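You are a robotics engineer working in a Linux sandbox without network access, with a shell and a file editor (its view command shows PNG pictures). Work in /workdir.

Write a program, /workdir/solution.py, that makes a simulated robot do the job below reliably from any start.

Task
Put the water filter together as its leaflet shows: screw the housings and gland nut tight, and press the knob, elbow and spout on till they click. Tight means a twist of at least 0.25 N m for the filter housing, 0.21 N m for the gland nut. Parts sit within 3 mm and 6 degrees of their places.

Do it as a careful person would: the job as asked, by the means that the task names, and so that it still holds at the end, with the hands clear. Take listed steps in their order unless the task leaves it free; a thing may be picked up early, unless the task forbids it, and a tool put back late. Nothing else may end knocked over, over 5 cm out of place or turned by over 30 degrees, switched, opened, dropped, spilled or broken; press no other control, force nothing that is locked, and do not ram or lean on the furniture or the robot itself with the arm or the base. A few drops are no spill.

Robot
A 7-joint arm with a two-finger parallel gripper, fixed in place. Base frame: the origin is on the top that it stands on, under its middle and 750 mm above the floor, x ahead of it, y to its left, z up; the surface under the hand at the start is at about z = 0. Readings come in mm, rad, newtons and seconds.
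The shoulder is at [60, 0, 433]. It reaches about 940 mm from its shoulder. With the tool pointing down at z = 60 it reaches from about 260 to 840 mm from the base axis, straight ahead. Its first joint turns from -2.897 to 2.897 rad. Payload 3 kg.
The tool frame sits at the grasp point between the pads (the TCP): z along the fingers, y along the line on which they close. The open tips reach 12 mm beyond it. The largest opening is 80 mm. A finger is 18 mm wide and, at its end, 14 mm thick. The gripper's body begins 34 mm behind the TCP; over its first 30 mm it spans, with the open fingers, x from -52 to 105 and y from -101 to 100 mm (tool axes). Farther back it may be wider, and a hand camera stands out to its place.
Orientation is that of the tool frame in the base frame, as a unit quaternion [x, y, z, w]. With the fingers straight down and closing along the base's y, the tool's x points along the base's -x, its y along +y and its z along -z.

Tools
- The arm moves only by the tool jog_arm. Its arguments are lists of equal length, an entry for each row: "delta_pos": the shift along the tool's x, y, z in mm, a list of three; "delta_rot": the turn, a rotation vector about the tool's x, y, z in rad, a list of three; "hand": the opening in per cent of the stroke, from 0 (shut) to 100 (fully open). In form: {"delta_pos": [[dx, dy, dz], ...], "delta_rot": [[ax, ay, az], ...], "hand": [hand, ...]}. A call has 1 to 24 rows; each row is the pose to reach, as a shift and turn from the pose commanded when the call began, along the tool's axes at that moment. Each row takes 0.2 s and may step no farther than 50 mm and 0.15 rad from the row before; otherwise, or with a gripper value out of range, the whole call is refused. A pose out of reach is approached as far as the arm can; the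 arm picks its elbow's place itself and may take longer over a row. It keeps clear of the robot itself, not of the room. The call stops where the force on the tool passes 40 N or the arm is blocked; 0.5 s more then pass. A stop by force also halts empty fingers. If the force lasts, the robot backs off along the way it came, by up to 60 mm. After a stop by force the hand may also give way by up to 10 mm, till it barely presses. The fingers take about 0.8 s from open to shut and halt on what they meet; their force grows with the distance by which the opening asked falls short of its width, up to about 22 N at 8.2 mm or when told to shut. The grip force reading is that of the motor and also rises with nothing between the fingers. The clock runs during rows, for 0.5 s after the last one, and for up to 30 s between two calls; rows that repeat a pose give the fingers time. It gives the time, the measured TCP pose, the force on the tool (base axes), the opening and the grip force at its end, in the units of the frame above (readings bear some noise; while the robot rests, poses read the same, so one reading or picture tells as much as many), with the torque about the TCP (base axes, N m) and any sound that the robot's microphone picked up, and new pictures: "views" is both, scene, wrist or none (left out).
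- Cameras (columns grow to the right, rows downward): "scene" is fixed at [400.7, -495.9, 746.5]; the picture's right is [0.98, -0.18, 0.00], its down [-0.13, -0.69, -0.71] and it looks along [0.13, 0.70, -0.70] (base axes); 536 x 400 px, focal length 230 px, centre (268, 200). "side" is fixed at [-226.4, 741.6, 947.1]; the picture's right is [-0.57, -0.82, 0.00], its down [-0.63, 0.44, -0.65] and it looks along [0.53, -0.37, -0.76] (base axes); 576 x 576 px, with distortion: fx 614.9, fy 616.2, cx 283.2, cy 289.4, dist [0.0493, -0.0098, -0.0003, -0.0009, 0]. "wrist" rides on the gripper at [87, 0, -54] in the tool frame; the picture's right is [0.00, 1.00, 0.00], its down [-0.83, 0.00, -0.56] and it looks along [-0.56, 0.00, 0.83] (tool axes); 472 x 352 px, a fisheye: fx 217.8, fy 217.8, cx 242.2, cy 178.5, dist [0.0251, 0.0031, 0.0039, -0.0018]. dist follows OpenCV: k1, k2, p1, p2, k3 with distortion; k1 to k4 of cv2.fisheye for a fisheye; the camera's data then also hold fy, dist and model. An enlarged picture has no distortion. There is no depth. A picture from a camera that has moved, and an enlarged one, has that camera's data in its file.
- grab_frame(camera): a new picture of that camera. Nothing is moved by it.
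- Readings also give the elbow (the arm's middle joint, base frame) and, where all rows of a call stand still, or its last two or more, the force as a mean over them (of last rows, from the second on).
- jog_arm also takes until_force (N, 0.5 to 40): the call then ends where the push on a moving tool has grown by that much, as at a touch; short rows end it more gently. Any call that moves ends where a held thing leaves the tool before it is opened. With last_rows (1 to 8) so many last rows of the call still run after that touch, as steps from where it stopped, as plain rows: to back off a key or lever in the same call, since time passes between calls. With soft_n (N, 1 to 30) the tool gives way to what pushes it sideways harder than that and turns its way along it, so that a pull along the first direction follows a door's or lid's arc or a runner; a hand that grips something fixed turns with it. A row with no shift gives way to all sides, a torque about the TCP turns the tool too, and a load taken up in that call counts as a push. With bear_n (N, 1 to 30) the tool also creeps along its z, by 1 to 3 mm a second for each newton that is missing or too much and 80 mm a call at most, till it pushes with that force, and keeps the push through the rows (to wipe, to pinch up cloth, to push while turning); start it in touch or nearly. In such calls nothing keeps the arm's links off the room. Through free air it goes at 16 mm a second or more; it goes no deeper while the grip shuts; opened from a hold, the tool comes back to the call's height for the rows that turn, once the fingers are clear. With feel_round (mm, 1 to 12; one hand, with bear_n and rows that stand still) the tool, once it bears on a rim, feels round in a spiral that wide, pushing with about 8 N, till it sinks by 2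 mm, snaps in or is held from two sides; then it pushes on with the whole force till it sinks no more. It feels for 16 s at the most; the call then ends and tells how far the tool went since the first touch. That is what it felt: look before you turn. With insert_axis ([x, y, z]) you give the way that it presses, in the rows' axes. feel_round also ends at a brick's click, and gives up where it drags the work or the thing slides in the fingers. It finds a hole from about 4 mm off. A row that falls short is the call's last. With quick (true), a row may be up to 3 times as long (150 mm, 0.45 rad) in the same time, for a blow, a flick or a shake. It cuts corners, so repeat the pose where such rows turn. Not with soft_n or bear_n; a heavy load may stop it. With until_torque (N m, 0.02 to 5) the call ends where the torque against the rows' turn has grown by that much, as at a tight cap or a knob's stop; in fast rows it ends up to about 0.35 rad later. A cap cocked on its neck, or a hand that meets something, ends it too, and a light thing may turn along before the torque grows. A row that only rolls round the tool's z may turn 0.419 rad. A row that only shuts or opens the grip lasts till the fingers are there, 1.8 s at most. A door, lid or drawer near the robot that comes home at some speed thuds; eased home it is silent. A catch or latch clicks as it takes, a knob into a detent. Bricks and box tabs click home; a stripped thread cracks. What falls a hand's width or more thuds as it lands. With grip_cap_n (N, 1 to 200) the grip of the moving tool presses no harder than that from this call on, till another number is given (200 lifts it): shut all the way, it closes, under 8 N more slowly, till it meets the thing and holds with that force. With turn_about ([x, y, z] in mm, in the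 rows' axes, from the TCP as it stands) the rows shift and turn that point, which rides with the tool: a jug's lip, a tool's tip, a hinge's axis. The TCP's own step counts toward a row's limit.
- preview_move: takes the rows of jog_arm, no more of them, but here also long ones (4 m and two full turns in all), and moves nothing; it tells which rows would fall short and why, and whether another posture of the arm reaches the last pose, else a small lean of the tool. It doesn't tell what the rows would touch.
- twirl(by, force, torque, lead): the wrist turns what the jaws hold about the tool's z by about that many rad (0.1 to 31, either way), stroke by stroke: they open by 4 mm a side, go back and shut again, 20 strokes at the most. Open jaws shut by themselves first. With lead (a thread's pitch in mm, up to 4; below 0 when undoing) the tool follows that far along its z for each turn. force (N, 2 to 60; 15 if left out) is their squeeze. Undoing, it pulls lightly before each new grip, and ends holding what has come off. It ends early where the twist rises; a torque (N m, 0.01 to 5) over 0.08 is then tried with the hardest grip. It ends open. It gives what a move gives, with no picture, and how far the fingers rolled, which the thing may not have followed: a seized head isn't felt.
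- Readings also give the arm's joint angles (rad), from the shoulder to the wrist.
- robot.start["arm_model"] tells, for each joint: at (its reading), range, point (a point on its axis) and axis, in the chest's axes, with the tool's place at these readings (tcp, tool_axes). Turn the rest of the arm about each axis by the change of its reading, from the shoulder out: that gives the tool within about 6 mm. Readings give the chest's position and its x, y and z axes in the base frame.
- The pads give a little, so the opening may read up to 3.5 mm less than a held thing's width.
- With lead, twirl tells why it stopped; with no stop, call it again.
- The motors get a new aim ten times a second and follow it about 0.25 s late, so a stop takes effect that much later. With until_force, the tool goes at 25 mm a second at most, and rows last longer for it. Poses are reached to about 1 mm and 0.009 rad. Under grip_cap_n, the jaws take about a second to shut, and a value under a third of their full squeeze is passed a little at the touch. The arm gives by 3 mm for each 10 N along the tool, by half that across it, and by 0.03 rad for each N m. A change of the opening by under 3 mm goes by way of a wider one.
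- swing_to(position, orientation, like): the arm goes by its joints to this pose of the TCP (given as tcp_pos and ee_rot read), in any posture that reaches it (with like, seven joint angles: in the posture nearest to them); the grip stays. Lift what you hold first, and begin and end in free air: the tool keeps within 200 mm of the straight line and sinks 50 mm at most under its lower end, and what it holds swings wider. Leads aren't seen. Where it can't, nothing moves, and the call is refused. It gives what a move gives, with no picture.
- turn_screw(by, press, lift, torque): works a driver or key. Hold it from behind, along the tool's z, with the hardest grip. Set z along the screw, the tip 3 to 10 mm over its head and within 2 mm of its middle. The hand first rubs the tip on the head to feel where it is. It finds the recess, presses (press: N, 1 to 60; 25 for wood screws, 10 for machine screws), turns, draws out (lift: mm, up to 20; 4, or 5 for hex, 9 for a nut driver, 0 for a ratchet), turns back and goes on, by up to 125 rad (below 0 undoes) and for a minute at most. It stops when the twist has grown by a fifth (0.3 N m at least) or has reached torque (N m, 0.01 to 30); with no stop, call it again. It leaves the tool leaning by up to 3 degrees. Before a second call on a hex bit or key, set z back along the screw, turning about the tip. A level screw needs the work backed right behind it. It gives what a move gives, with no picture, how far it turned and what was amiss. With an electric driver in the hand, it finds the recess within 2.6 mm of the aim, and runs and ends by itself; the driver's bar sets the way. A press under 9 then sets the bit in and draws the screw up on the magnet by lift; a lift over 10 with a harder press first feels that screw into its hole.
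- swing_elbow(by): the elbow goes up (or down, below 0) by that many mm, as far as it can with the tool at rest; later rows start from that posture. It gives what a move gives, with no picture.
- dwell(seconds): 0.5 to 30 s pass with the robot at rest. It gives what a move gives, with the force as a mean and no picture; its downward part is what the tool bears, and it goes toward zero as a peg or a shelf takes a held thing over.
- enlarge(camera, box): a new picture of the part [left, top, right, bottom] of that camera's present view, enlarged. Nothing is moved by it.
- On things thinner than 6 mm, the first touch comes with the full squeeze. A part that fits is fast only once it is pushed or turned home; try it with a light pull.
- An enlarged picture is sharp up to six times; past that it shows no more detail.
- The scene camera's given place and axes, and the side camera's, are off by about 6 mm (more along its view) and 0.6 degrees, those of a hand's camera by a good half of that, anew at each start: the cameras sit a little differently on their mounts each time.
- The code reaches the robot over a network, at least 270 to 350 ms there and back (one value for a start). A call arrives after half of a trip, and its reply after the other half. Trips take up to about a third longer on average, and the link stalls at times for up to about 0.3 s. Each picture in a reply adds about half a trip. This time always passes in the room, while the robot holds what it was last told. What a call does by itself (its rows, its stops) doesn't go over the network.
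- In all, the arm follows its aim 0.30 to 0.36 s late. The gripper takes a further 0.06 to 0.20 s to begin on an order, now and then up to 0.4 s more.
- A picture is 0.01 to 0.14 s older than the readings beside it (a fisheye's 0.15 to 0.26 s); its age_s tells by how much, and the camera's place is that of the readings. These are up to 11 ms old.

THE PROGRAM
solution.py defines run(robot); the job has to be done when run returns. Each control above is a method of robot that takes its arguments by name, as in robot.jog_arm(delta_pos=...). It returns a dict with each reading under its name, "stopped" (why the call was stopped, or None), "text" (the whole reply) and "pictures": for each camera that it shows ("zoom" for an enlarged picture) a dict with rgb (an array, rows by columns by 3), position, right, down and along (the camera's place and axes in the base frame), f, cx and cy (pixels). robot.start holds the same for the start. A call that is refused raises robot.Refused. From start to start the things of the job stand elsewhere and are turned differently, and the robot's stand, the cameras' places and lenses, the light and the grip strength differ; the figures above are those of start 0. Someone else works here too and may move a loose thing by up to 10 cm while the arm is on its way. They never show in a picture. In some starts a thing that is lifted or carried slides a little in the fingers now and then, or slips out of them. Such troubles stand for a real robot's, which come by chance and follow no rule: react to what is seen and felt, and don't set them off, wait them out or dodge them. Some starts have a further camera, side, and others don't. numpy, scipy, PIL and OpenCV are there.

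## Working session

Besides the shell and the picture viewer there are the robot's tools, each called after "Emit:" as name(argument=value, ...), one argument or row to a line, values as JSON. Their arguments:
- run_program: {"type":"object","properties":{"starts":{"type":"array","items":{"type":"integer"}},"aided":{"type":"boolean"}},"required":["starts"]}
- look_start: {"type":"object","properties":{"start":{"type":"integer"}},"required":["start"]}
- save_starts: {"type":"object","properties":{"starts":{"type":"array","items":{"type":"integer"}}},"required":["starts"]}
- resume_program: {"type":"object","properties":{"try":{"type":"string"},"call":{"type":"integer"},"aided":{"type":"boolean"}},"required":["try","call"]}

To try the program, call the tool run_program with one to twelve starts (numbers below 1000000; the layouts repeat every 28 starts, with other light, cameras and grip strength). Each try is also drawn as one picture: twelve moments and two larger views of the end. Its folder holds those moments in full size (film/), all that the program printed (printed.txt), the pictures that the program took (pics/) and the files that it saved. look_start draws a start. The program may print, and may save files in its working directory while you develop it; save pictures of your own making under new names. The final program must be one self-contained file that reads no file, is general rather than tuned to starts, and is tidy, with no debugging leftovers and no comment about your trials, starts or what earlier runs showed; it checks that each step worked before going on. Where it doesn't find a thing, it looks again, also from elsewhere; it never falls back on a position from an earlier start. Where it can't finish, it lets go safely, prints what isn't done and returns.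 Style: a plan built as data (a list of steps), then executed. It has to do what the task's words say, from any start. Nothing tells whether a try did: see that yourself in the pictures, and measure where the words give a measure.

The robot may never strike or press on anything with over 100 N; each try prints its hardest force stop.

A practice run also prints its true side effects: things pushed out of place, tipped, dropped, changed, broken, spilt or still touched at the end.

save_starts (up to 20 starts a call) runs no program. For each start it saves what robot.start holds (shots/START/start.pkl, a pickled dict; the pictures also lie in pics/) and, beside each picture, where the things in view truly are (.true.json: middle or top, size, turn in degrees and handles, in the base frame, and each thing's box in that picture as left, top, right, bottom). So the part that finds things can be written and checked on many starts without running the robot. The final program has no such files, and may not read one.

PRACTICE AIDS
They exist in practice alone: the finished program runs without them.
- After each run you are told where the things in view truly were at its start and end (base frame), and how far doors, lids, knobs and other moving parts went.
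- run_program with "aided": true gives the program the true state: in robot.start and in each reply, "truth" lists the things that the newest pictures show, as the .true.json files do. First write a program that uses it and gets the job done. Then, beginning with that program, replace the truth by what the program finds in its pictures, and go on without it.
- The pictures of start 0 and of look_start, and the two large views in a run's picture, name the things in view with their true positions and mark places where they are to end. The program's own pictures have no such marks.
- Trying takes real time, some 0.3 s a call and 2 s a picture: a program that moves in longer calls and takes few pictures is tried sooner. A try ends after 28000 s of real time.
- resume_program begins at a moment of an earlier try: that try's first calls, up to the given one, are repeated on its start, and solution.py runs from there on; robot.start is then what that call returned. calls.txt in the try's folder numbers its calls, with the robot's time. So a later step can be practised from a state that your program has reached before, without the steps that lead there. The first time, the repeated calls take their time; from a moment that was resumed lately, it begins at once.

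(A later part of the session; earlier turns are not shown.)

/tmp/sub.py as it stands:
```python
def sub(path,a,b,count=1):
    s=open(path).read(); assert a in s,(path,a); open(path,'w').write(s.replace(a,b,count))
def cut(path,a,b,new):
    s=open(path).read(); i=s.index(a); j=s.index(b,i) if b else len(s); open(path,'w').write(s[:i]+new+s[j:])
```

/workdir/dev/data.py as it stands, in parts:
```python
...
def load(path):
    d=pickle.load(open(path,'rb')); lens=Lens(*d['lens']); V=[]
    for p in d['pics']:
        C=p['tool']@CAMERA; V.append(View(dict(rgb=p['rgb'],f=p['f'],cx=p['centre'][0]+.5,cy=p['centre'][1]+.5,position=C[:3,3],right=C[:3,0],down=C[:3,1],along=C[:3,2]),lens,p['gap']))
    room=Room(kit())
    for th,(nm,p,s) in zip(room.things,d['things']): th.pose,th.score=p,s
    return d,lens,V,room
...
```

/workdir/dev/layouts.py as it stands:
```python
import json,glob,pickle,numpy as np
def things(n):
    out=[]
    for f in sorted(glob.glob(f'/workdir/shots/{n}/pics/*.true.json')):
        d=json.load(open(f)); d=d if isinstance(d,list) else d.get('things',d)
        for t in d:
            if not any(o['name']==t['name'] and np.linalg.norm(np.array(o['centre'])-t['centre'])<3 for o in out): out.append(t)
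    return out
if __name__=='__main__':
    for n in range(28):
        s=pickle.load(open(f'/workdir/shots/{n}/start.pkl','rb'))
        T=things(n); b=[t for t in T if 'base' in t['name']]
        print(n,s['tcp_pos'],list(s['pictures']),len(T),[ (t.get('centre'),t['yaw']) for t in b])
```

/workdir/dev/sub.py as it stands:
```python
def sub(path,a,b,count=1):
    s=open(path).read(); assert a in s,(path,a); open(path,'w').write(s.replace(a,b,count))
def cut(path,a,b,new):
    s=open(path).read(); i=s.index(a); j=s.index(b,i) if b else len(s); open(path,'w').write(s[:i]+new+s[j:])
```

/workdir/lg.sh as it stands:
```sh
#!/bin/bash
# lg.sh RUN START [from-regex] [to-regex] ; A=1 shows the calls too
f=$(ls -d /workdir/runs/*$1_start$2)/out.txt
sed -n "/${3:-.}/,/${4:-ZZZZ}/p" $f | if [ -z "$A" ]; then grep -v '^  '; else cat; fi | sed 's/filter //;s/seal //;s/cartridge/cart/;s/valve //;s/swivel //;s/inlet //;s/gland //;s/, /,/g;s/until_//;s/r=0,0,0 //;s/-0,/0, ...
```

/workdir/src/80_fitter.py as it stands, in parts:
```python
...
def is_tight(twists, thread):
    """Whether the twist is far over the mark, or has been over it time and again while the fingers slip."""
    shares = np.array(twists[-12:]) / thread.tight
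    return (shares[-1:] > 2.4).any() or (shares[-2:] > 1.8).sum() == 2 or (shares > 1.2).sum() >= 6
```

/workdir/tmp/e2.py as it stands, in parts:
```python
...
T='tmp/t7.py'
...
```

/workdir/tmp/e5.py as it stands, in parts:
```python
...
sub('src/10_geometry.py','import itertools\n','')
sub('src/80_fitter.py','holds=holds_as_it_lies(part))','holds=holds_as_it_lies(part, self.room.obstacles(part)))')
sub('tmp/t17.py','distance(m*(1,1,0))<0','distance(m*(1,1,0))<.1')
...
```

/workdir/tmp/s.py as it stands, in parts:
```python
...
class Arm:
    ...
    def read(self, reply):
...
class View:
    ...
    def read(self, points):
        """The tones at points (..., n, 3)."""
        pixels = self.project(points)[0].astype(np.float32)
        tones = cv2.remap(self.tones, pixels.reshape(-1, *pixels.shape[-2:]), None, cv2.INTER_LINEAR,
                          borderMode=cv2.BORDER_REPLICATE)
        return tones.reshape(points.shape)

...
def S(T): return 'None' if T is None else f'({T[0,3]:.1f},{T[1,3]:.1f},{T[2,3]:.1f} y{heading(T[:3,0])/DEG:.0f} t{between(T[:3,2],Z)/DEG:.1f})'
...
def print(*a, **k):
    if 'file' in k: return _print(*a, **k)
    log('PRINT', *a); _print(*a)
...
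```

```bash
cd /workdir && cat > tmp/t23.py <<'E'
import pickle,sys,glob,re
def looks(d):
    out=[]
    with open(d+'/looks.pkl','rb') as f:
        while True:
            try: l=pickle.load(f); l.pop('png'); out.append(l)
            except EOFError: break
    return out
for d in sorted(glob.glob('runs/03[3-9]_*')+glob.glob('runs/04*')):
    try: L=looks(d); txt=open(d+'/out.txt').read()
    except Exception: continue
    if 'STEP valve knob' not in txt: continue
    seg=txt[txt.index('STEP gland nut'):txt.index('STEP valve knob')]
    g=re.findall(r'GRIP gland nut True.*force ([\d.]+)',seg); T=re.findall(r'TIGHT after ([\d.]+) turns, twists (.*)',seg); S=re.findall(r'STROKES (.*)',seg)
    ys=[]
    for l in L:
        if l['step']=='gland nut' and l['truth']:
            n=[t for t in l['truth'] if 'nut' in t['name']]; b=[t for t in l['truth'] if 'base' in t['name']]
            if n and n[0]['centre'][2]>40 and n[0]['centre'][2]<55 and not l['held']: ys.append((n[0]['yaw'],n[0]['centre'][2]))
    if ys and T: print(d[5:],g[-1:],S[-1],T[-1][0],ys[0],ys[-1],'d',(ys[0][0]-ys[-1][0])%360, T[-1][1][-36:])
E
python3 tmp/t23.py
```

```text
033_start0 ['21.7'] (36, 11, 0.45) 4.01 (127.0, 50.0) (102.0, 46.0) d 25.0  0.13, 0.02, 0.11, 0.33, 0.26, 0.27]
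033_start10 ['38.9'] (36, 6, 1.0) 3.04 (-25.0, 50.0) (-43.0, 46.0) d 18.0 5, 0.06, 0.02, 0.0, 0.32, 0.39, 0.4]
033_start12 ['33.4'] (36, 9, 0.45) 3.07 (11.0, 50.0) (-13.0, 46.0) d 24.0 0.01, 0.01, 0.08, -0.32, 0.43, 0.56]
033_start15 ['27.0'] (28, 8, 1.0) 3.13 (-179.0, 50.0) (160.0, 46.0) d 21.0  0.12, -0.12, 0.18, 0.36, 0.41, 0.4]
033_start16 ['24.0'] (20, 6, 1.0) 3.58 (-39.0, 50.0) (-78.0, 46.0) d 39.0  0.13, 0.09, 0.27, 0.37, 0.36, 0.28]
033_start19 ['41.9'] (36, 9, 0.45) 3.04 (47.0, 50.0) (25.0, 46.0) d 22.0  0.03, 0.23, 0.17, 0.25, 0.26, 0.55]
033_start21 ['42.5'] (36, 6, 1.0) 3.29 (62.0, 50.0) (41.0, 46.0) d 21.0  0.21, 0.19, 0.1, -0.01, 0.19, 0.29]
033_start3 ['21.3'] (28, 7, 1.0) 3.25 (-29.0, 50.0) (-53.0, 46.0) d 24.0 , 0.16, 0.02, 0.14, 0.29, 0.4, 0.38]
033_start4 ['26.6'] (36, 8, 0.25) 3.31 (92.0, 50.0) (56.0, 46.0) d 36.0 , 0.23, 0.27, 0.31, 0.26, 0.09, 0.3]
033_start6 ['33.1'] (36, 11, 0.25) 3.03 (97.0, 50.0) (77.0, 46.0) d 20.0 , 0.22, 0.37, 0.42, 0.34, 0.3, 0.45]
033_start9 ['39.2'] (36, 13, 0.45) 3.14 (36.0, 50.0) (12.0, 46.0) d 24.0  0.27, 0.26, 0.24, 0.03, 0.13, 0.31]
041_start11 ['41.9'] (36, 10, 0.7) 3.20 (61.0, 50.0) (37.0, 46.0) d 24.0  0.37, 0.36, 0.26, 0.24, 0.37, 0.27]
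041_start14 ['42.5'] (36, 10, 0.45) 3.23 (89.0, 50.0) (64.0, 46.0) d 25.0  0.21, 0.23, 0.27, 0.22, 0.17, 0.28]
041_start2 ['31.3'] (36, 6, 1.0) 3.08 (171.0, 50.0) (149.0, 46.0) d 22.0 , 0.16, 0.22, 0.32, 0.21, 0.46, 0.5]
041_start22 ['34.9'] (36, 9, 0.25) 3.05 (36.0, 50.0) (14.0, 46.0) d 22.0 , 0.02, 0.07, 0.25, 0.28, 0.4, 0.46]
041_start24 ['42.6'] (28, 5, 1.0) 3.37 (110.0, 50.0) (84.0, 46.0) d 26.0  0.23, 0.21, 0.27, 0.27, 0.24, 0.35]
041_start5 ['24.7'] (36, 10, 0.25) 8.29 (-1.0, 50.0) (-33.0, 46.0) d 32.0 , 0.32, 0.15, 0.22, 0.2, 0.34, 0.27]
041_start7 ['43.9'] (36, 6, 1.0) 3.38 (140.0, 50.0) (113.0, 46.0) d 27.0  0.36, 0.15, 0.29, 0.15, 0.26, 0.28]
041_start8 ['43.9'] (36, 10, 0.45) 3.13 (-106.0, 50.0) (-127.0, 46.0) d 21.0  0.08, 0.26, 0.35, 0.29, 0.46, 0.36]
```

```bash
cd /workdir && python3 - <<'E'
import sys; sys.path.insert(0,'dev')
from sub import *
sub('src/80_fitter.py','np.array(twists[-12:]) / thread.tight','np.array(twists[-40:]) / thread.tight')
sub('src/80_fitter.py','(shares[-1:] > 2.4).any() or (shares[-2:] > 1.8).sum() == 2 or (shares > 1.2).sum() >= 6','(shares > 2.4).any() or (shares[-8:] > 1.8).sum() >= 2 or (shares > 1.2).sum() >= 6')
E
for s in 8 11; do A=1 W=230 ./lg.sh 041 $s 'STEP valve spindle' 'PRINT' | tail -22; echo; done
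```

```text
  #381 swing  > t1037 p 110.7,-348.8,204.3 F 0.1,0,0.5 M -0.02,0.02,-0.01 g 63.5 q -1.83,0.27,0.16,2.44,0.5,1.19,0.33  
  #382 jog_a n=1 d=0,0,0 h=63.6 > t1038 p 110.6,-348.8,204.3 F -0.5,0.5,-0.1 M -0.01,0.02,-0.02 g 63.5 q -1.83,0.27,0.16,2.44,0.5,1.19,0.33  
  #384 swing  > t1042 p 245.6,-318.1,207.6 F 0,1.2,0.8 M -0.04,0.01,-0.01 g 63.5 q -0.99,0.13,-0.09,2.54,0.14,0.89,1.28  
  #385 jog_a n=1 d=0,0,0 h=63.6 > t1044 p 245.6,-318.1,207.6 F -0.4,-1,-0.2 M 0,0,-0.04 g 63.5 q -0.99,0.13,-0.09,2.54,0.14,0.89,1.28  
LOCA #386 board  s0.12 by [0. 0.] 0.00 riders 
SRCH #386 spindle True s0.83 (171.7,-287.4,10.0 y-0 t0.0) err [-0.3,-0.4,-0.0] tilt 0 views 2 cpu 0.5
PREP spindle at (171.7,-287.4,10.0 y-0 t0.0) err [-0.3,-0.4,-0.0] tilt 0 cost 13 lean 16 w7 to base cpu 1
  #387 jog_a n=1 d=0,0,0 h=20.0 > t1050 p 245.5,-318.1,207.3 F 0.1,-0.2,-0.4 M 0.01,-0.01,0.02 g 21.9 q -0.99,0.13,-0.09,2.54,0.14,0.89,1.28  
  #388 swing  > t1053 p 165.6,-416.3,150 F -0.7,1.1,-0.3 M -0.03,0,-0.01 g 20.2 q -1.18,0.3,-0.18,2.58,-0.84,0.25,0.66  
  #389 swing  > t1055 p 171.6,-287.4,122.1 F -0.6,0,0.8 M 0,-0.01,-0.01 g 20.2 q -1.48,0.48,-0.16,2.61,-1.9,-0.36,0.11  
  #390 jog_a n=1 d=0,0,0 h=20.0 > t1057 p 171.6,-287.4,121.9 F -0.1,-0.3,-0.7 M -0.01,-0.01,-0.02 g 20.2 q -1.48,0.48,-0.16,2.61,-1.9,-0.36,0.12  
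CONF #391 spindle True s1.00 moved 0.8 (170.9,-287.6,10.0 y10 t0.0) err [-1.1,-0.6,-0.0] tilt 0
  #392 jog_a n=1 d=0.8,0,-0.2 r=0,0,-0 h=20.0 > t1058 p 171.6,-287.4,121.9 F -0.7,0.6,0.6 M 0,0.02,0.01 g 20.2 q -1.48,0.48,-0.16,2.61,-1.9,-0.36,0.12  
  #393 jog_a n=15 d=20.6,0,72.1 r=0,0,-0 h=20.0 force=5 > t1062 p 170.8,-287.1,47.1 F 0,0.9,-0.3 M -0.02,0.03,0 g 20.2 q -2.18,0.81,0.42,2.53,-1.98,0.06,-0.05  
CONF #394 spindle True s1.00 moved 0.3 (171.1,-287.4,10.0 y10 t0.0) err [-0.9,-0.4,-0.0] tilt 0
  #395 jog_a n=1 d=0,0,-0 h=0.0 grip_cap_n=200 > t1064 p 170.8,-287.2,47.2 F -0.6,-0.6,-0.5 M -0.03,-0.03,0.05 g 6.2 q -2.18,0.81,0.42,2.53,-1.98,0.06,-0.05  
GRIP spindle True gap 6.2 of 7 force 43.9
  #396 jog_a n=6 d=-6.8,0,-24.1 r=0,0,-0 h=0.0 force=12 > t1066 p 170.8,-287.2,72 F 0.6,-0.2,0.4 M -0.01,-0.03,0.01 g 6.3 q -2.11,0.7,0.38,2.59,-1.86,-0.02,-0.12  
  #397 jog_a n=4 d=-13.8,0,-48 r=0,0,-0 h=0.0 > t1068 p 169.7,-287.9,122 F -0.3,-0.6,0.2 M 0.01,-0.01,0 g 6.3 q -2.33,0.49,0.61,2.83,-1.19,0.01,-0.75  
  #398 jog_a n=20 d=-107.7,242.7,23.6 r=-0.526,0,-1.836 h=0.0 > t1075 p 254.4,-56.3,135.7 F -0.8,-0.2,-1.3 M 0,0.02,0 g 6.3 q -1.76,-0.52,1.83,3.03,1.57,0.76,-3.31  ['out of reach,approached as far as the arm can: row 18 (row 18: 
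  #399 jog_a n=18 d=200.5,137.8,-38.3 r=0.424,-0.015,1.588 h=0.0 > t1080 p 172.4,-288.3,121.4 F -0.2,-0.2,-0.3 M -0.01,-0.02,0.03 g 6.3 q -2.86,-0.9,1.93,2.79,1.8,1.07,-2.69  
PRINT spindle: the valve spindle could not be carried to its place

  #333 swing  > t959 p 83.5,-534.1,204.2 F 0.7,-0.1,0.1 M -0.01,0.01,-0.02 g 63.9 q -2.06,0.44,0.59,2.21,2.25,0.03,0.02  
  #334 jog_a n=1 d=0,0,0 h=63.6 > t960 p 83.6,-534,204.4 F -0.3,-0.4,0.2 M -0.02,0.02,-0.01 g 63.9 q -2.05,0.43,0.59,2.21,2.26,0.04,0.02  
  #336 swing  > t964 p 6.6,-566.6,196.7 F 0.3,0,-0.4 M -0.02,-0.03,0.07 g 63.9 q -2.19,0.7,0.65,1.82,2.51,-0.4,1.28  
  #337 jog_a n=1 d=0,0,-0 h=63.6 > t965 p 6.5,-566.7,196.9 F 0.1,0.7,-0.9 M 0.03,-0.03,0.02 g 63.9 q -2.19,0.69,0.65,1.82,2.51,-0.4,1.28  
SRCH #338 spindle True s0.83 (80.9,-595.7,-0.0 y-0 t0.0) err [-0.1,-0.7,-0.0] tilt 0 views 2 cpu 0.5
PREP spindle at (80.9,-595.7,-0.0 y-0 t0.0) err [-0.1,-0.7,-0.0] tilt 0 cost 13 lean 16 w7 to base cpu 1
  #339 jog_a n=1 d=0,0,-0 h=20.0 > t970 p 6.4,-566.7,196.6 F 0.1,0.1,0 M 0,-0.01,-0.01 g 19.9 q -2.19,0.69,0.65,1.82,2.51,-0.4,1.28  
  #340 swing  > t976 p 81.6,-595.8,112.2 F 0.3,-0.5,0.5 M -0.01,-0.01,-0.01 g 19.9 q -1.36,0.68,-0.16,2.02,-0.45,0.4,1.73  
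  #341 jog_a n=1 d=0,0,0 h=20.0 > t977 p 81.5,-595.9,112.3 F 0.5,-0.1,0 M -0.01,-0.04,0 g 19.9 q -1.36,0.68,-0.16,2.02,-0.45,0.4,1.73  
CONF #342 spindle True s1.00 moved 0.8 (81.7,-595.6,-0.0 y-160 t0.0) err [0.7,-0.6,-0.0] tilt 0
  #343 jog_a n=1 d=0.8,0.1,-0.2 r=0,0,-0 h=20.0 > t979 p 81.5,-595.8,112.3 F -0.2,0.4,-0.3 M -0.01,0.01,-0.01 g 19.9 q -1.36,0.68,-0.16,2.02,-0.45,0.4,1.73  
  #344 jog_a n=15 d=20.6,0,72.1 r=0,0,-0 h=20.0 force=5 > t983 p 81.8,-594.8,36.7 F 1.3,0.4,1 M 0,-0.03,0.05 g 19.9 q -1.35,0.88,-0.18,1.93,-0.48,0.31,1.79  
CONF #345 spindle True s1.00 moved 0.8 (81.0,-595.9,-0.0 y-160 t0.0) err [0.0,-0.9,-0.0] tilt 0
  #346 jog_a n=1 d=0,0,0 h=0.0 grip_cap_n=200 > t985 p 81.8,-594.7,36.8 F -0.1,-0.4,0.1 M 0.01,0.03,0.01 g 6.1 q -1.35,0.88,-0.18,1.93,-0.48,0.31,1.79  
GRIP spindle True gap 6.1 of 7 force 42.2
  #347 jog_a n=6 d=-6.9,0,-24.1 r=0,0,-0 h=0.0 force=12 > t987 p 81.4,-595.1,61.6 F 0.4,-0.4,-1.7 M 0.03,0,-0.01 g 6.1 q -1.35,0.81,-0.17,1.96,-0.47,0.34,1.77  
  #348 jog_a n=4 d=-13.7,0,-48 r=0,0,-0 h=0.0 > t990 p 81.6,-595.3,111.5 F -0.4,-0.3,-0.4 M -0.01,-0.01,0.03 g 6.1 q -1.35,0.69,-0.17,2.03,-0.44,0.4,1.73  
  #349 jog_a n=24 d=55.5,-49.3,-107.6 r=-0.59,-0.521,-2.61 h=0.0 > t996 p 141.2,-521.8,201.2 F -1.2,0.1,-0.1 M -0.04,-0.02,-0.04 g 6.1 q -2.16,0.48,0.5,2.37,-1.31,-0.07,-0.41  
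  #350 jog_a n=18 d=1.4,331.7,-62.2 r=-0.671,-0.294,-1.226 h=0.0 > t1004 p 150.3,-198.5,131.4 F -0.9,-0.1,-0.7 M 0.05,0.02,0.01 g 6.1 q -0.9,0.11,-0.13,3.03,0.87,0.28,-3.19  ['out of reach,approached as far as the arm can: row 18 
  #351 jog_a n=24 d=331.4,-95.4,-150.8 r=0.803,0.266,1.746 h=0.0 > t1010 p 140.3,-569.6,186.6 F -0.2,-0.4,-0.1 M 0,-0.03,0.01 g 6.1 q -0.93,0.53,-0.35,2.16,1.7,0.1,-2.28  
  #352 jog_a n=19 d=62.5,-27.6,73.5 r=0.486,0.408,2.08 h=0.0 > t1015 p 81.6,-595,108.9 F 0.6,-0.5,-0.6 M 0.02,0,0.04 g 6.1 q -0.49,1.15,-0.97,1.96,1.09,0.66,0.73  
PRINT spindle: the valve spindle could not be carried to its place
```

```bash
cd /workdir && grep -n -B6 -A4 -E "passed 40|40 N|force on the tool passed|blocked" runs/041_start14/out.txt | cut -c1-260 | head -50
```

```text
375-  #328 jog_a n=19 d=-191.2,246.6,20.9 r=0.349,0,0.604 h=0.0 > t866 p 267.6,-3,258.3 F 0,0.1,-1.1 M -0.01,-0.03,0 g 53.7 q 0.19,-0.4,-0.23,2.95,-0.1,1.11,-3.07  
376-  #329 jog_a n=2 d=-0.4,0,-0.2 r=-0,-0.001,0 h=0.0 until_force=5 > t867 p 267.9,-3,259.2 F 0.3,0.3,-0.6 M -0.01,0,0 g 53.7 q 0.19,-0.41,-0.22,2.95,-0.1,1.12,-3.07  
377-LOCA #330 filter base  s0.56 by [ 0.9 -0.4] 0.05 riders [1.0, -0.6, -0.0] [1.1, 0.4, 0.0] [2.2, 0.4, 0.0]
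378-SIGHT #330 filter housing 3 foot moved [0. 0. 0.] turned [0. 0. 0.] err [1.2, -0.3, -0.2] tilt 0 (before err [1.2, -0.3, -0.2] tilt 0) base moved [ 0.9 -0.4] goal (266.2,-3.6,45.3 y-180 t0.0)
379-  #331 jog_a n=2 d=4.3,0.4,5.6 r=-0.001,-0,-0.001 h=0.0 > t869 p 268.9,-3.5,251.8 F -0.5,0.5,-1.1 M -0.01,0.02,0 g 53.7 q 0.19,-0.38,-0.23,2.95,-0.1,1.08,-3.07  
380-  #332 jog_a n=24 d=30,-0,51.8 r=0,0,0 h=0.0 until_force=4 > t875 p 268.4,-3.6,191.9 F 0.1,0,-0.9 M 0,0.02,-0.03 g 53.7 q 0.22,-0.13,-0.25,2.96,-0.06,0.83,-3.12  
381:  #333 jog_a n=17 d=21.2,-0,36.6 r=0,0,0 h=0.0 until_force=4 > t880 p 269.1,-3.9,151.2 F 0.1,-0.8,-2.2 M -0.08,0,-0.04 g 53.7 q 0.24,0.06,-0.24,2.94,0.02,0.66,-3.17 row 17: the force on the tool passed its limit at 40 N (the readings are from after the sto
382-LOWER filter housing 3 True calls 3 d [ 0.5 -0.3 -0.5] err [1.5, 0.1, -0.2] tilt 0
383:  #334 jog_a n=1 d=0,0,0 r=0,0,0 h=67.6 > t881 p 269,-4,151.2 F -0.4,0.4,0.4 M -0.01,0.03,0.03 g 67.5 q 0.24,0.06,-0.24,2.94,0.02,0.66,-3.17  ['stops so far: 1, the hardest at 40 N']
384:  #335 jog_a n=10 d=-53.4,-0.1,-92.9 r=0,0,0 h=67.6 > t884 p 268.2,-2.8,259.2 F -0.2,0.8,0.3 M 0,0.03,-0.01 g 67.5 q 0.2,-0.41,-0.23,2.95,-0.1,1.11,-3.07  ['stops so far: 1, the hardest at 40 N']
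385-LOCA #336 filter base  s0.44 by [ 0.1 -0.2] 0.05 riders [1.0, 0.2, -0.0] [1.2, 0.2, 0.0] [1.3, 0.2, 0.0]
386-CONF #336 filter housing 3 True s1.00 moved 0.1 (266.2,-3.8,45.3 y-90 t0.0) err [1.2, 0.2, 0.3] tilt 0
387-STROKES (0, 8, 0.8)
388:  #337 jog_a n=1 d=0,0,0 r=0,0,0 h=63.6 > t886 p 268.2,-2.8,259 F 0.3,-0.4,0.6 M 0,0,-0.02 g 63.5 q 0.2,-0.41,-0.23,2.95,-0.1,1.11,-3.07  ['stops so far: 1, the hardest at 40 N']
389:  #338 swing  > t890 p 345.2,2.8,192.8 F -0.2,-0.3,-0.1 M -0.02,0.02,-0.01 g 63.5 q -1.35,0.16,1.55,2.82,2.2,-0.13,-2.37  ['stops so far: 1, the hardest at 40 N']
390:  #339 swing  > t892 p 266.8,-3.7,215.2 F -0.5,0.6,0 M 0.02,-0.03,0.01 g 63.5 q -1.6,0.25,1.8,2.84,2.53,-0.42,-2.22  ['stops so far: 1, the hardest at 40 N']
391:  #340 jog_a n=14 d=-0,-0,65.5 r=-0,-0,0 h=63.6 until_force=5 > t896 p 266.1,-3.7,149.1 F -0.1,-0.1,-0.3 M -0.01,0.03,-0.03 g 63.5 q -0.43,0.19,0.76,2.95,1.98,-0.14,-1.5  ['stops so far: 1, the hardest at 40 N']
392:  #341 jog_a n=5 d=-0,-0,-0 r=-0,-0,0 h=0.0 grip_cap_n=16 > t898 p 266.2,-4.1,149.4 F -1.2,-3.1,-0.2 M 0.05,-0.05,0.02 g 54.7 q -0.43,0.19,0.76,2.95,1.98,-0.14,-1.49  ['stops so far: 1, the hardest at 40 N']
393:  #342 jog_a n=11 d=0,-0.2,1 r=-0,0,0.8 h=0.0 until_torque=0.35 > t901 p 265.7,-4.7,149.2 F -2.4,-3,3.3 M 0.26,-0.13,-0.03 g 54.7 q -0.27,0.2,0.55,2.88,2.26,-0.14,-1.04  ['stops so far: 1, the hardest at 40 N']
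394:  #343 jog_a n=11 d=-0,-0.2,-0.6 r=-0,-0,-0.8 h=0.0 grip_cap_n=16 > t906 p 265.7,-4.1,148.8 F 0.1,0.6,-0.1 M 0.04,-0.01,-0.03 g 54.7 q -0.38,0.19,0.72,2.94,2,-0.14,-1.52  ['stops so far: 1, the hardest at 40 N']
395:  #344 jog_a n=11 d=0,-0,1 r=-0,0,0.8 h=0.0 until_torque=0.35 > t909 p 265.5,-4.6,148.3 F -0.7,0.6,3.9 M -0.11,-0.05,0.04 g 54.7 q -0.23,0.2,0.51,2.87,2.29,-0.14,-1.07  ['stops so far: 1, the hardest at 40 N']
396:  #345 jog_a n=11 d=-0,-0,-0.6 r=-0,-0,-0.8 h=0.0 grip_cap_n=16 > t914 p 266.5,-4.2,148.5 F 0.8,-0.1,0.6 M -0.04,-0.02,-0.01 g 54.7 q -0.36,0.19,0.7,2.94,2,-0.14,-1.52  ['stops so far: 1, the hardest at 40 N']
397:  #346 jog_a n=11 d=0,-0,0.9 r=-0,0,0.8 h=0.0 until_torque=0.35 > t917 p 265.8,-5,147.9 F -2.3,-5.5,2.1 M -0.18,0.05,0.03 g 54.7 q -0.24,0.21,0.51,2.87,2.3,-0.14,-1.08  ['stops so far: 1, the hardest at 40 N']
398:  #347 jog_a n=11 d=-0.3,-0.4,-0.6 r=-0,-0,-0.8 h=0.0 grip_cap_n=16 > t922 p 265.7,-4.2,147.9 F 0.8,2.1,1.6 M 0.04,0.02,-0.04 g 54.7 q -0.32,0.18,0.65,2.94,2.03,-0.12,-1.55  ['stops so far: 1, the hardest at 40 N']
399:  #348 jog_a n=11 d=0,0,1 r=-0,0,0.8 h=0.0 until_torque=0.35 > t925 p 265.5,-4.6,147.5 F -1.2,0.3,2.1 M 0.17,-0.04,-0.03 g 54.7 q -0.21,0.21,0.48,2.86,2.34,-0.14,-1.12  ['stops so far: 1, the hardest at 40 N']
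400:  #349 jog_a n=11 d=0,-0,-0.6 r=-0,-0,-0.8 h=0.0 grip_cap_n=16 > t929 p 265.8,-4.2,147.9 F -0.4,2.2,7.1 M -0.09,-0.02,-0.01 g 54.7 q -0.33,0.19,0.66,2.93,2.04,-0.13,-1.56  ['stops so far: 1, the hardest at 40 N']
401:  #350 jog_a n=11 d=0,0,1 r=-0,0,0.8 h=0.0 until_torque=0.35 > t932 p 265.5,-4.7,147.4 F 0.6,0.3,12.1 M 0.02,-0.03,-0.03 g 54.7 q -0.21,0.21,0.47,2.86,2.34,-0.14,-1.13  ['stops so far: 1, the hardest at 40 N']
402:  #351 jog_a n=11 d=0.1,-0,-0.6 r=-0,-0,-0.8 h=0.0 grip_cap_n=16 > t937 p 266.2,-4.1,147.6 F -0.3,1.5,-0.1 M 0.02,-0.03,0.05 g 54.9 q -0.33,0.19,0.66,2.94,2.01,-0.13,-1.52  ['stops so far: 1, the hardest at 40 N']
403:  #352 jog_a n=11 d=-0,-0,1 r=-0,0,0.8 h=0.0 until_torque=0.35 > t940 p 265.7,-4.7,146.7 F -0.6,-0.3,7.5 M 0.07,0.04,-0.04 g 54.9 q -0.19,0.21,0.46,2.86,2.32,-0.13,-1.1  ['stops so far: 1, the hardest at 40 N']
404:  #353 jog_a n=11 d=-0,-0,-0.6 r=-0,-0,-0.8 h=0.0 grip_cap_n=16 > t945 p 265.7,-4,146.9 F 0.3,0.1,-0.1 M -0.02,-0.01,0 g 54.8 q -0.29,0.19,0.62,2.93,2.04,-0.12,-1.56  ['stops so far: 1, the hardest at 40 N']
405:  #354 jog_a n=11 d=-0,-0,1 r=-0,0,0.8 h=0.0 until_torque=0.35 > t949 p 265.5,-4.5,146.5 F 0.2,0.9,4.1 M -0.11,0,0.02 g 54.8 q -0.18,0.21,0.44,2.86,2.34,-0.13,-1.13  ['stops so far: 1, the hardest at 40 N']
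406:  #355 jog_a n=11 d=-0,-0,-0.6 r=-0,-0,-0.8 h=0.0 grip_cap_n=16 > t954 p 266.1,-4.2,146.3 F 0.5,-1.3,1.4 M -0.01,0.01,0 g 54.8 q -0.27,0.19,0.61,2.93,2.02,-0.12,-1.54  ['stops so far: 1, the hardest at 40 N']
407:  #356 jog_a n=11 d=-0,-0,1 r=-0,0,0.8 h=0.0 until_torque=0.35 > t957 p 265.7,-4.8,145.9 F 0.3,-0.3,-0.6 M -0.06,0.09,0.05 g 54.8 q -0.22,0.22,0.48,2.86,2.33,-0.13,-1.13  ['stops so far: 1, the hardest at 40 N']
408:  #357 jog_a n=11 d=-0,-0,-0.6 r=-0,-0,-0.8 h=0.0 grip_cap_n=16 > t961 p 266.2,-4.1,146.1 F -0.8,-0.8,0.8 M -0.02,-0.03,-0.02 g 54.2 q -0.21,0.18,0.55,2.94,2.02,-0.11,-1.54  ['stops so far: 1, the hardest at 40 N']
409:  #358 jog_a n=11 d=-0,-0,0.9 r=-0,0,0.8 h=0.0 until_torque=0.35 > t964 p 265.8,-4.8,145.5 F -0.4,1.1,2 M 0.13,0.01,-0.03 g 54.2 q -0.2,0.22,0.46,2.86,2.34,-0.13,-1.14  ['stops so far: 1, the hardest at 40 N']
410:  #359 jog_a n=11 d=-0,-0,-0.6 r=-0,-0,-0.8 h=0.0 grip_cap_n=16 > t969 p 266.3,-4,146.3 F 0.9,2.9,0.9 M -0.18,0.06,0 g 54.2 q -0.29,0.2,0.61,2.93,2.04,-0.12,-1.56  ['stops so far: 1, the hardest at 40 N']
411:  #360 jog_a n=11 d=-0,0.1,1 r=-0,0,0.8 h=0.0 until_torque=0.35 > t972 p 265.8,-5,145.6 F 0.8,-2,5.4 M 0.02,0.01,0 g 54.2 q -0.19,0.22,0.45,2.85,2.35,-0.13,-1.15  ['stops so far: 1, the hardest at 40 N']
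412:  #361 jog_a n=11 d=-0,0,-0.6 r=-0,-0,-0.8 h=0.0 grip_cap_n=16 > t977 p 266,-4.1,145.4 F 0.4,-0.3,0.2 M -0.02,-0.02,-0.01 g 54.0 q -0.18,0.18,0.53,2.95,1.99,-0.1,-1.49  ['stops so far: 1, the hardest at 40 N']
413:  #362 jog_a n=11 d=-0.1,-0,1 r=-0,0,0.8 h=0.0 until_torque=0.35 > t980 p 265.8,-4.6,145 F -4.1,3.2,7.8 M 0.12,0.07,0.02 g 54.0 q -0.16,0.21,0.43,2.86,2.31,-0.12,-1.1  ['stops so far: 1, the hardest at 40 N']
414:  #363 jog_a n=11 d=0.4,-0.2,-0.6 r=-0,-0,-0.8 h=0.0 grip_cap_n=16 > t985 p 266,-4.1,145.2 F -0.7,0.5,5.5 M -0.15,-0.03,0 g 54.1 q -0.11,0.16,0.47,2.96,1.93,-0.08,-1.42  ['stops so far: 1, the hardest at 40 N']
415:  #364 jog_a n=11 d=-0,0,1 r=-0,0,0.8 h=0.0 until_torque=0.35 > t988 p 265.4,-4.3,145 F 0.1,-1.7,12.1 M 0.03,0,0.02 g 54.1 q -0.14,0.21,0.43,2.88,2.26,-0.11,-1.02  ['stops so far: 1, the hardest at 40 N']
416:  #365 jog_a n=11 d=0,0,-0.6 r=-0,-0,-0.8 h=0.0 grip_cap_n=16 > t993 p 265.5,-3.9,144.9 F -0.8,0.1,1.4 M 0.06,0.06,0 g 53.9 q -0.05,0.16,0.42,2.97,1.9,-0.07,-1.38  ['stops so far: 1, the hardest at 40 N']
417:  #366 jog_a n=11 d=-0,0,1 r=-0,0,0.8 h=0.0 until_torque=0.35 > t996 p 265.3,-4.5,144.3 F 0.2,0.6,0.9 M 0.09,0.07,-0.01 g 53.9 q -0.13,0.2,0.44,2.89,2.21,-0.11,-0.96  ['stops so far: 1, the hardest at 40 N']
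418:  #367 jog_a n=11 d=0,0,-0.6 r=-0,-0,-0.8 h=0.0 grip_cap_n=16 > t1001 p 265.4,-4.1,144.8 F 0.8,0,0.6 M -0.05,-0.04,-0.04 g 53.9 q -0,0.16,0.38,2.98,1.9,-0.06,-1.37  ['stops so far: 1, the hardest at 40 N']
419:  #368 jog_a n=11 d=-0,0,0.9 r=-0,0,0.8 h=0.0 until_torque=0.35 > t1005 p 265.3,-4.3,144.3 F 0.8,-0.8,5.1 M -0.1,-0.04,0.02 g 53.9 q -0.14,0.21,0.42,2.87,2.27,-0.12,-1.04  ['stops so far: 1, the hardest at 40 N']
420:  #369 jog_a n=11 d=0,0,-0.6 r=-0,-0,-0.8 h=0.0 grip_cap_n=16 > t1010 p 265.6,-4.1,144.4 F -3.5,2.1,6.6 M 0.25,0.05,-0.02 g 53.9 q -0.01,0.16,0.39,2.96,1.93,-0.07,-1.4  ['stops so far: 1, the hardest at 40 N']
421:  #370 jog_a n=11 d=0.2,0.1,1 r=-0,0,0.8 h=0.0 until_torque=0.35 > t1013 p 265.2,-4.5,143.8 F -0.8,-0.5,0.9 M -0.13,-0.08,0.06 g 53.9 q -0.15,0.21,0.44,2.88,2.22,-0.12,-0.98  ['stops so far: 1, the hardest at 40 N']
422:  #371 jog_a n=11 d=0,0,-0.6 r=-0,-0,-0.8 h=0.0 grip_cap_n=16 > t1018 p 265.1,-4.1,143.9 F 0.4,0.8,0.4 M 0.01,0.1,0.03 g 54.0 q 0.01,0.16,0.36,2.97,1.9,-0.06,-1.38  ['stops so far: 1, the hardest at 40 N']
423:  #372 jog_a n=11 d=0,0,1 r=-0,0,0.8 h=0.0 until_torque=0.35 > t1021 p 264.9,-4.3,143.2 F -0.5,1.8,4.1 M 0.19,-0.05,-0.01 g 53.7 q -0.09,0.21,0.39,2.87,2.27,-0.11,-1.03  ['stops so far: 1, the hardest at 40 N']
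424:  #373 jog_a n=11 d=0,0,-0.6 r=-0,-0,-0.8 h=0.0 grip_cap_n=16 > t1026 p 265.9,-4.2,143.6 F 0,-0.6,2 M 0.06,-0.09,-0.05 g 53.9 q 0.03,0.17,0.34,2.96,1.95,-0.06,-1.42  ['stops so far: 1, the hardest at 40 N']
```

```bash
cd /workdir && cat tmp/t7.py; cat dev/data.py | head -40; ls shots/1 shots/1/pics; grep -n "STAND" src/20_kinematics.py; sed -n 1,140p src/20_kinematics.py | grep -n -A14 "^HAND_BALLS\|^STAND" | head -60
```

```text
# offline feasibility: plan every step on true poses
import sys; sys.path.insert(0,'/workdir/dev')
from data import *
BASES={0:(265,260,-90),1:(290,215,0),3:(410,-215,180),8:(265,110,-90),12:(265,360,-90),24:(265,-40,-90),11:(266,-110,-135),16:(441,67,-135)}
for n in (2,7,10,13,15,20,21,27): BASES[n]=(230,-145,-135)
for n in (4,5,6,18,22,25): BASES[n]=(301,-74,-135)
for n in (23,26): BASES[n]=(230,-145,-135)
for n in (9,14,17,19): BASES[n]=(265,60,-90)
def room_of(n):
    parts=[Thing(s.part,s.kind) for s in PLAN]
    f=Fitter.__new__(Fitter); f.room=room=Room(parts); f.arm=type('A',(),{})(); f.arm.joints=np.array([0,*LOOKOUTS[0]]); f.shunned=[]; f.scout=type('S',(),{'rng':np.random.default_rng(0)})()
    fs=sorted(glob.glob(f'/workdir/runs/*_start{n}/room.pkl')); seen=None
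    if fs: seen={nm:p for nm,p,_ in pickle.load(open(fs[-1],'rb'))['things']}
    elif n<12: seen=dict(pickle.load(open(f'/workdir/tmp/room{n}.pkl','rb'))[1])
    T=things(n); b=[t for t in T if 'base' in t['name']]
    x,y,a=BASES.get(n) or (*b[0]['centre'][:2],b[0]['yaw']); room.base.pose=shift(x,y,0)@turn(Z,a*DEG)
    room.walls=[WALL.moved(room.base.pose)]
    R=[t for t in T if 'ring' in t['name']]; c=np.mean([t['centre'] for t in R],0); room.board.pose=shift(c[0],c[1],0)@turn(Z,R[0]['yaw']*DEG)@shift(0,82,0)
    l=[t for t in T if 'leaf' in t['name']]; room.leaflet.pose=shift(*l[0]['centre'][:2],0)@turn(Z,l[0]['yaw']*DEG) if l else room.base.pose@shift(0,280,0)
    for p in parts:
        t=[t for t in T if p.name.rstrip(' 123') in t['name']][0]; T.remove(t); c=np.array(t['centre'])
        if 'spout' in p.name: p.pose=room.board.pose@HOLDERS[SPOUT][0]; continue
        key=p.name.split()[-1]
        if t['tilt'] and abs(c[2]%10-8)>.6 and 'knob' not in key and seen and seen.get(key) is not None and np.linalg.norm(apply(seen[key],p.kind.middle)-c)<8: p.pose=seen[key]; continue
        Rm=turn(Z,t['yaw']*DEG)@turn(X,90*DEG if t['tilt']>60 else 0); p.pose=shift(c)@Rm@shift(-p.kind.middle)
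        if t['tilt'] and abs(t['tilt']-90)>4: p.pose=up(3,p.pose)
    room.spots=[p.middle*(1,1,0) for p in parts if abs(p.pose[2,3])<3]
    return f,parts
import os; ONLY=os.environ.get('ONLY')
def lean(h): return round(math.degrees(math.asin(np.linalg.norm(h.tool[:2,2]))))
if __name__=='__main__':
  for n in map(int,sys.argv[1:]):
    f,parts=room_of(n); line=f'{n}: '; t0=time.time()
    for step,p in zip(PLAN,parts):
        if ONLY and ONLY not in p.name:
            if 'spout' not in p.name: p.pose=f.room.base.pose@step.seat.pose
            continue
        line+=p.name.replace(' cartridge','').rstrip(' 123').split()[-1][:3]
        for _ in range(4):
            try: ch=f.prepare(p,step.seat); goal=ch.goal
            except Trouble: line+=' FAIL'; break
            line+=f' {ch.cost:.0f}'+(f'/{lean(ch.hold)}' if lean(ch.hold) else '')
            pl=ch.carry.place; f.arm.joints=pl.joints[-1]; p.pose=goal.poses[pl.index]; line+=f'w{ch.hold.width:.0f}'*('elb' in p.name)
            if goal.seat is step.seat: break
            line+='>'
        p.pose=f.room.base.pose@step.seat.pose
        if 'thread' in step.options:
            s=choose_strokes(step.options['thread'],p.pose,f.room.obstacles(p),f.toll); line+=f' [{s[2]}/{lean(s[0])} {s[1].cost:.0f}]' if s else ' [FAIL]'
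        line+=' '
    print(line,f'{time.time()-t0:.0f}s',flush=True)
import sys,glob,pickle,json,time
sys.path[:0]=['/workdir/tmp','/workdir/dev','/workdir']
import numpy as np, cv2
from mont import mont
from layouts import things
np.set_printoptions(precision=2,suppress=True,linewidth=200)
def survey(n):
    return pickle.load(open(sorted(glob.glob(f'/workdir/runs/*_start{n}/survey.pkl'))[-1],'rb'))
from s import *
def views_of(d, tags=('inner','outer')):
    lens=Lens(CAMERA.copy(),np.ones(3,np.float32)); V=[]
    for v in d['views']:
        if v['tag'] in tags: w=View(v['pic'],lens,80); w.tag=v['tag']; V.append(w)
    return lens,V
def draw(view,items,others=[],scale=2,crop=None):
    im=cv2.resize(view.rgb,None,fx=scale,fy=scale,interpolation=cv2.INTER_CUBIC)
    for kind,pose in items:
        P=view.samples(kind.outline,pose)[0][view.visible(kind.outline,pose,others)]
        for u in (view.project(P)[0]+.5)*scale: im[int(u[1]):int(u[1])+2,int(u[0]):int(u[0])+2]=(255,0,255)
    if crop:
        u=((view.project(apply(items[0][1],items[0][0].middle))[0]+.5)*scale).astype(int); im=np.pad(im,((crop,crop),(crop,crop),(0,0))); u=np.clip(u,0,472*scale)
        im=im[u[1]:u[1]+2*crop,u[0]:u[0]+2*crop]
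    return im
def show(T): return f'({T[0,3]:.1f},{T[1,3]:.1f},{T[2,3]:.1f}) yaw {heading(T[:3,0])/DEG:.1f} tilt {between(T[:3,2],Z)/DEG:.0f}'
def kit():
    return [Thing('ring',RING) for _ in range(3)]+[Thing('housing',HOUSING) for _ in range(3)]+[Thing(c,cartridge(k)) for c,k in (('orange','orange'),('black','black'),('white','pale'))]+[Thing(n,k) for n,k in (('spout',SPOUT),('knob',KNOB),('spindle',SPINDLE),('elbow',ELBOW),('nut',NUT))]
def centre(th,pose):
    c={'elbow':(8.5,0,20),'spout':(32.4,0,76)}.get(th.name,th.kind.middle); return apply(pose,c)
def error(th,pose,known):
    if pose is None: return 999,None
    c=centre(th,pose); t=min((t for t in known if th.name in t['name']),key=lambda t:np.linalg.norm(c-t['centre'])); return np.linalg.norm(c-t['centre']),t
def residuals(kind,pairs,others=[]):
    """median outward offsets per solid and sort of edge; pairs=(view,pose)"""
    o=kind.outline; idx=np.concatenate([[k]*len(edge_samples(s)) for k,s in enumerate(kind.shape)]); R={}
    for v,pose in pairs:
        seen=v.visible(o,pose,others)
        if not seen.any(): continue
        P,N,_,border=v.samples(o,pose); off,st,px=v.edges(P[seen],N[seen],2.0)
        ax=np.array([kind.shape[k].pose[:3,2] for k in idx]); top=(o.second*ax).sum(-1)
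        for k,t,fl,b,x,s_ in zip(idx[seen],top[seen],o.flank[seen],border[seen],off,st):
shots/1:
pics
start.pkl

shots/1/pics:
000_scene.json
000_scene.png
000_scene.true.json
000_side.json
000_side.png
000_side.true.json
000_wrist.json
000_wrist.png
000_wrist.true.json
13:STAND = [box((-200, 146), (-136, 211), (70, 100)), post(0, 70, 95), post(100, 1300, 30, at=(-160, 168)),
136:    own = np.minimum(clearance(centres[:, moving], radii[moving], STAND),
137:                     clearance(outer, outer_radii, STAND[2:]) - KEEP_OFF)
13:STAND = [box((-200, 146), (-136, 211), (70, 100)), post(0, 70, 95), post(100, 1300, 30, at=(-160, 168)),
14-         post(100, 200, 72, at=(60, 0)), box((-95, 60), (-70, 70), (100, 185)), post(200, 433, 60, at=(60, 0))]
15-
16-KEEP_OFF = 25.0       # the room that the controller keeps between the hand and the robot's own column
17-
18-ARM_BALLS = np.array([  # link, centre in the link's frame, radius
19-    (1, 0, -75, 0, 58), (1, 0, -30, 0, 60), (1, 0, -35, -70, 56),
20-    (2, 0, 0, 30, 60), (2, 0, 0, 75, 58), (2, 0, -65, 35, 56), (2, 0, -120, 0, 58), (2, 0, -170, 0, 58),
21-    (3, 0, 0, -60, 56), (3, 0, 0, -105, 58), (3, 82, 60, 0, 54), (3, 82, 20, 0, 55), (3, 40, 25, -35, 55),
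22-    (4, 0, 0, 20, 55), (4, 0, 0, 60, 54), (4, -82, 100, 0, 57), (4, -82, 60, 0, 55), (4, -40, 35, 25, 55),
23-    (5, 0, 30, 0, 50), (5, 0, 78, 0, 50), (5, 0, 0, -225, 57), (5, 0, 45, -180, 46), (5, 0, 72, -135, 35),
24-    (5, 0, 85, -95, 33), (5, 0, 92, -55, 35),
25-    (6, 0, 0, 5, 50), (6, 88, 35, 0, 46), (6, 88, 0, 0, 46), (6, 88, -22, 0, 45), (6, 45, 10, 5, 47)], float)
26-ARM_LINK = ARM_BALLS[:, 0].astype(int)
27-
28:HAND_BALLS = np.array(
29-    [(0, y, -54, 20) for y in np.linspace(-81, 81, 9)]
30-    + [(0, y, z, 24) for y in np.linspace(-76, 78, 7) for z in (-72, -90)]
31-    + [(x, y, -40, 6) for y in np.linspace(-92, 92, 13) for x in (-14, 14)]
32-    + [(-41, y, z, 12) for y in (-4, 4) for z in (-58, -70)]
33-    + [(-50, y, z, 3) for y in (-13, 13) for z in (-49, -64, -79)]
34-    + [(93, 0, -66, 15), (42, 0, -89, 9), (57, 0, -83, 9), (72, 0, -76, 9)]
35-    + [(x, y, z, 2) for x, z in ((76, -62), (97, -51), (109, -70), (91, -81)) for y in (-11, 11)]
36-    + [(0, 0, -138, 46), (-14, -64, -131, 24), (14, -64, -131, 24), (0, 90, -115, 15)]
37-    + [(33 * math.cos(a), 33 * math.sin(a), -121, 12) for a in np.arange(8) * math.tau / 8], float)
38-FINGER_BALLS = np.array(
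39-    [(x, y, z, 2) for x in (-7, 7) for y in (2, 12) for z in (-4, 9.7)] + [(0, 7, 3, 7), (0, 2, 9.7, 2), (0, 12, 9.7, 2)]
40-    + [(x, 12.5, -15, 6.5) for x in (-4, 4)] + [(x, 18, -28, 7.5) for x in (-4, 4)], float)
41-
42-
```

View /workdir/shots/1/pics/000_scene.png

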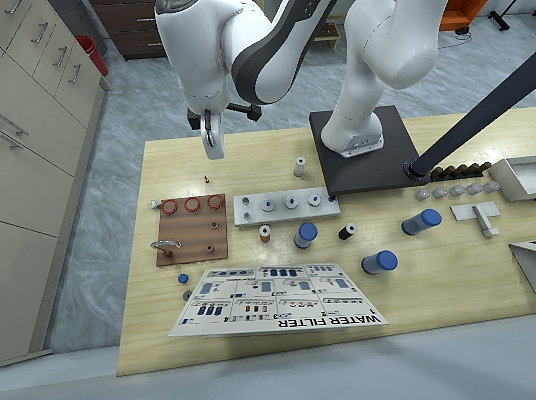

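```bash
cd /workdir && python3 - <<'E'
import sys; sys.path[:0]=['tmp','dev']
from layouts import things
for t in things(1): print(t['name'],t['centre'],t['yaw'],t['tilt'])
E
ls runs | grep -E "_start(1|29|57)$"; cat build.sh; cat tmp/t13.py | head -30
```

```text
seal ring [540.0, 170.0, 20.0] 0.0 0
white cartridge [220.0, 76.0, 43.0] -10.0 0
seal ring [620.0, 170.0, 20.0] 0.0 0
black cartridge [107.0, 340.0, 43.0] -126.0 0
seal ring [700.0, 170.0, 20.0] 0.0 0
orange cartridge [377.0, 315.0, 43.0] -53.0 0
valve spindle [570.0, 75.0, 22.0] -100.0 0
filter housing [-133.0, 342.0, 60.0] 51.0 0
filter housing [252.0, 341.0, 60.0] 157.0 0
filter housing [46.0, 450.0, 60.0] -91.0 0
gland nut [630.0, 469.0, 7.0] 119.0 0
valve knob [648.0, 417.0, 10.0] -173.0 0
swivel spout [662.0, 335.0, 86.0] -90.0 1
inlet elbow [750.0, 148.0, 11.0] 102.0 104
filter base [290.0, 215.0, 32.0] 0.0 0
filter parts board [620.0, 252.0, 22.0] 0.0 0
024_start1
025_start1
#!/bin/bash
# build.sh            -> final solution.py
# build.sh dev/a.py.. -> src + logging proxy + given dev files
cd /workdir
if [ $# -eq 0 ]; then cat src/[0-9]*.py > solution.py; else cat src/[0-9]*.py dev/logproxy.py "$@" > solution.py; fi
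cp solution.py tmp/s.py
python3 -c "import sys; sys.path.insert(0,'tmp'); import s" && wc -l solution.py
import sys; sys.path.insert(0,'/workdir/tmp'); sys.path.insert(0,'/workdir/dev')
from t8 import *
f,step,p=upto(1,'elbow'); room=f.room
L=looks('025',1) if False else None
print(show(room.leaflet.pose))
for q in room.parts[:12]: q.on=room.base
b0=room.base.pose
for th in (0,-8,-16,-24):
  for dx,dy in ((0,0),(0,20),(0,38),(20,0),(38,0),(27,27),(27,-27)):
    room.move(room.base,shift(dx,dy,0)@b0@turn(Z,th*DEG)); wall=WALL.moved(b0)
    solids=[TABLE,wall]+room.solids(p); goal=f.goal(p,step.seat); out=[]
    for h in p.kind.holds:
        pl=workable(goal.poses@h.tool,goal.rise,solids,h.width)
        if pl: out.append(f'{lean(h)}w{h.width}:{pl[0].cost:.0f}')
    print(th,dx,dy,goal.poses[0,:2,3].round(),out)
```

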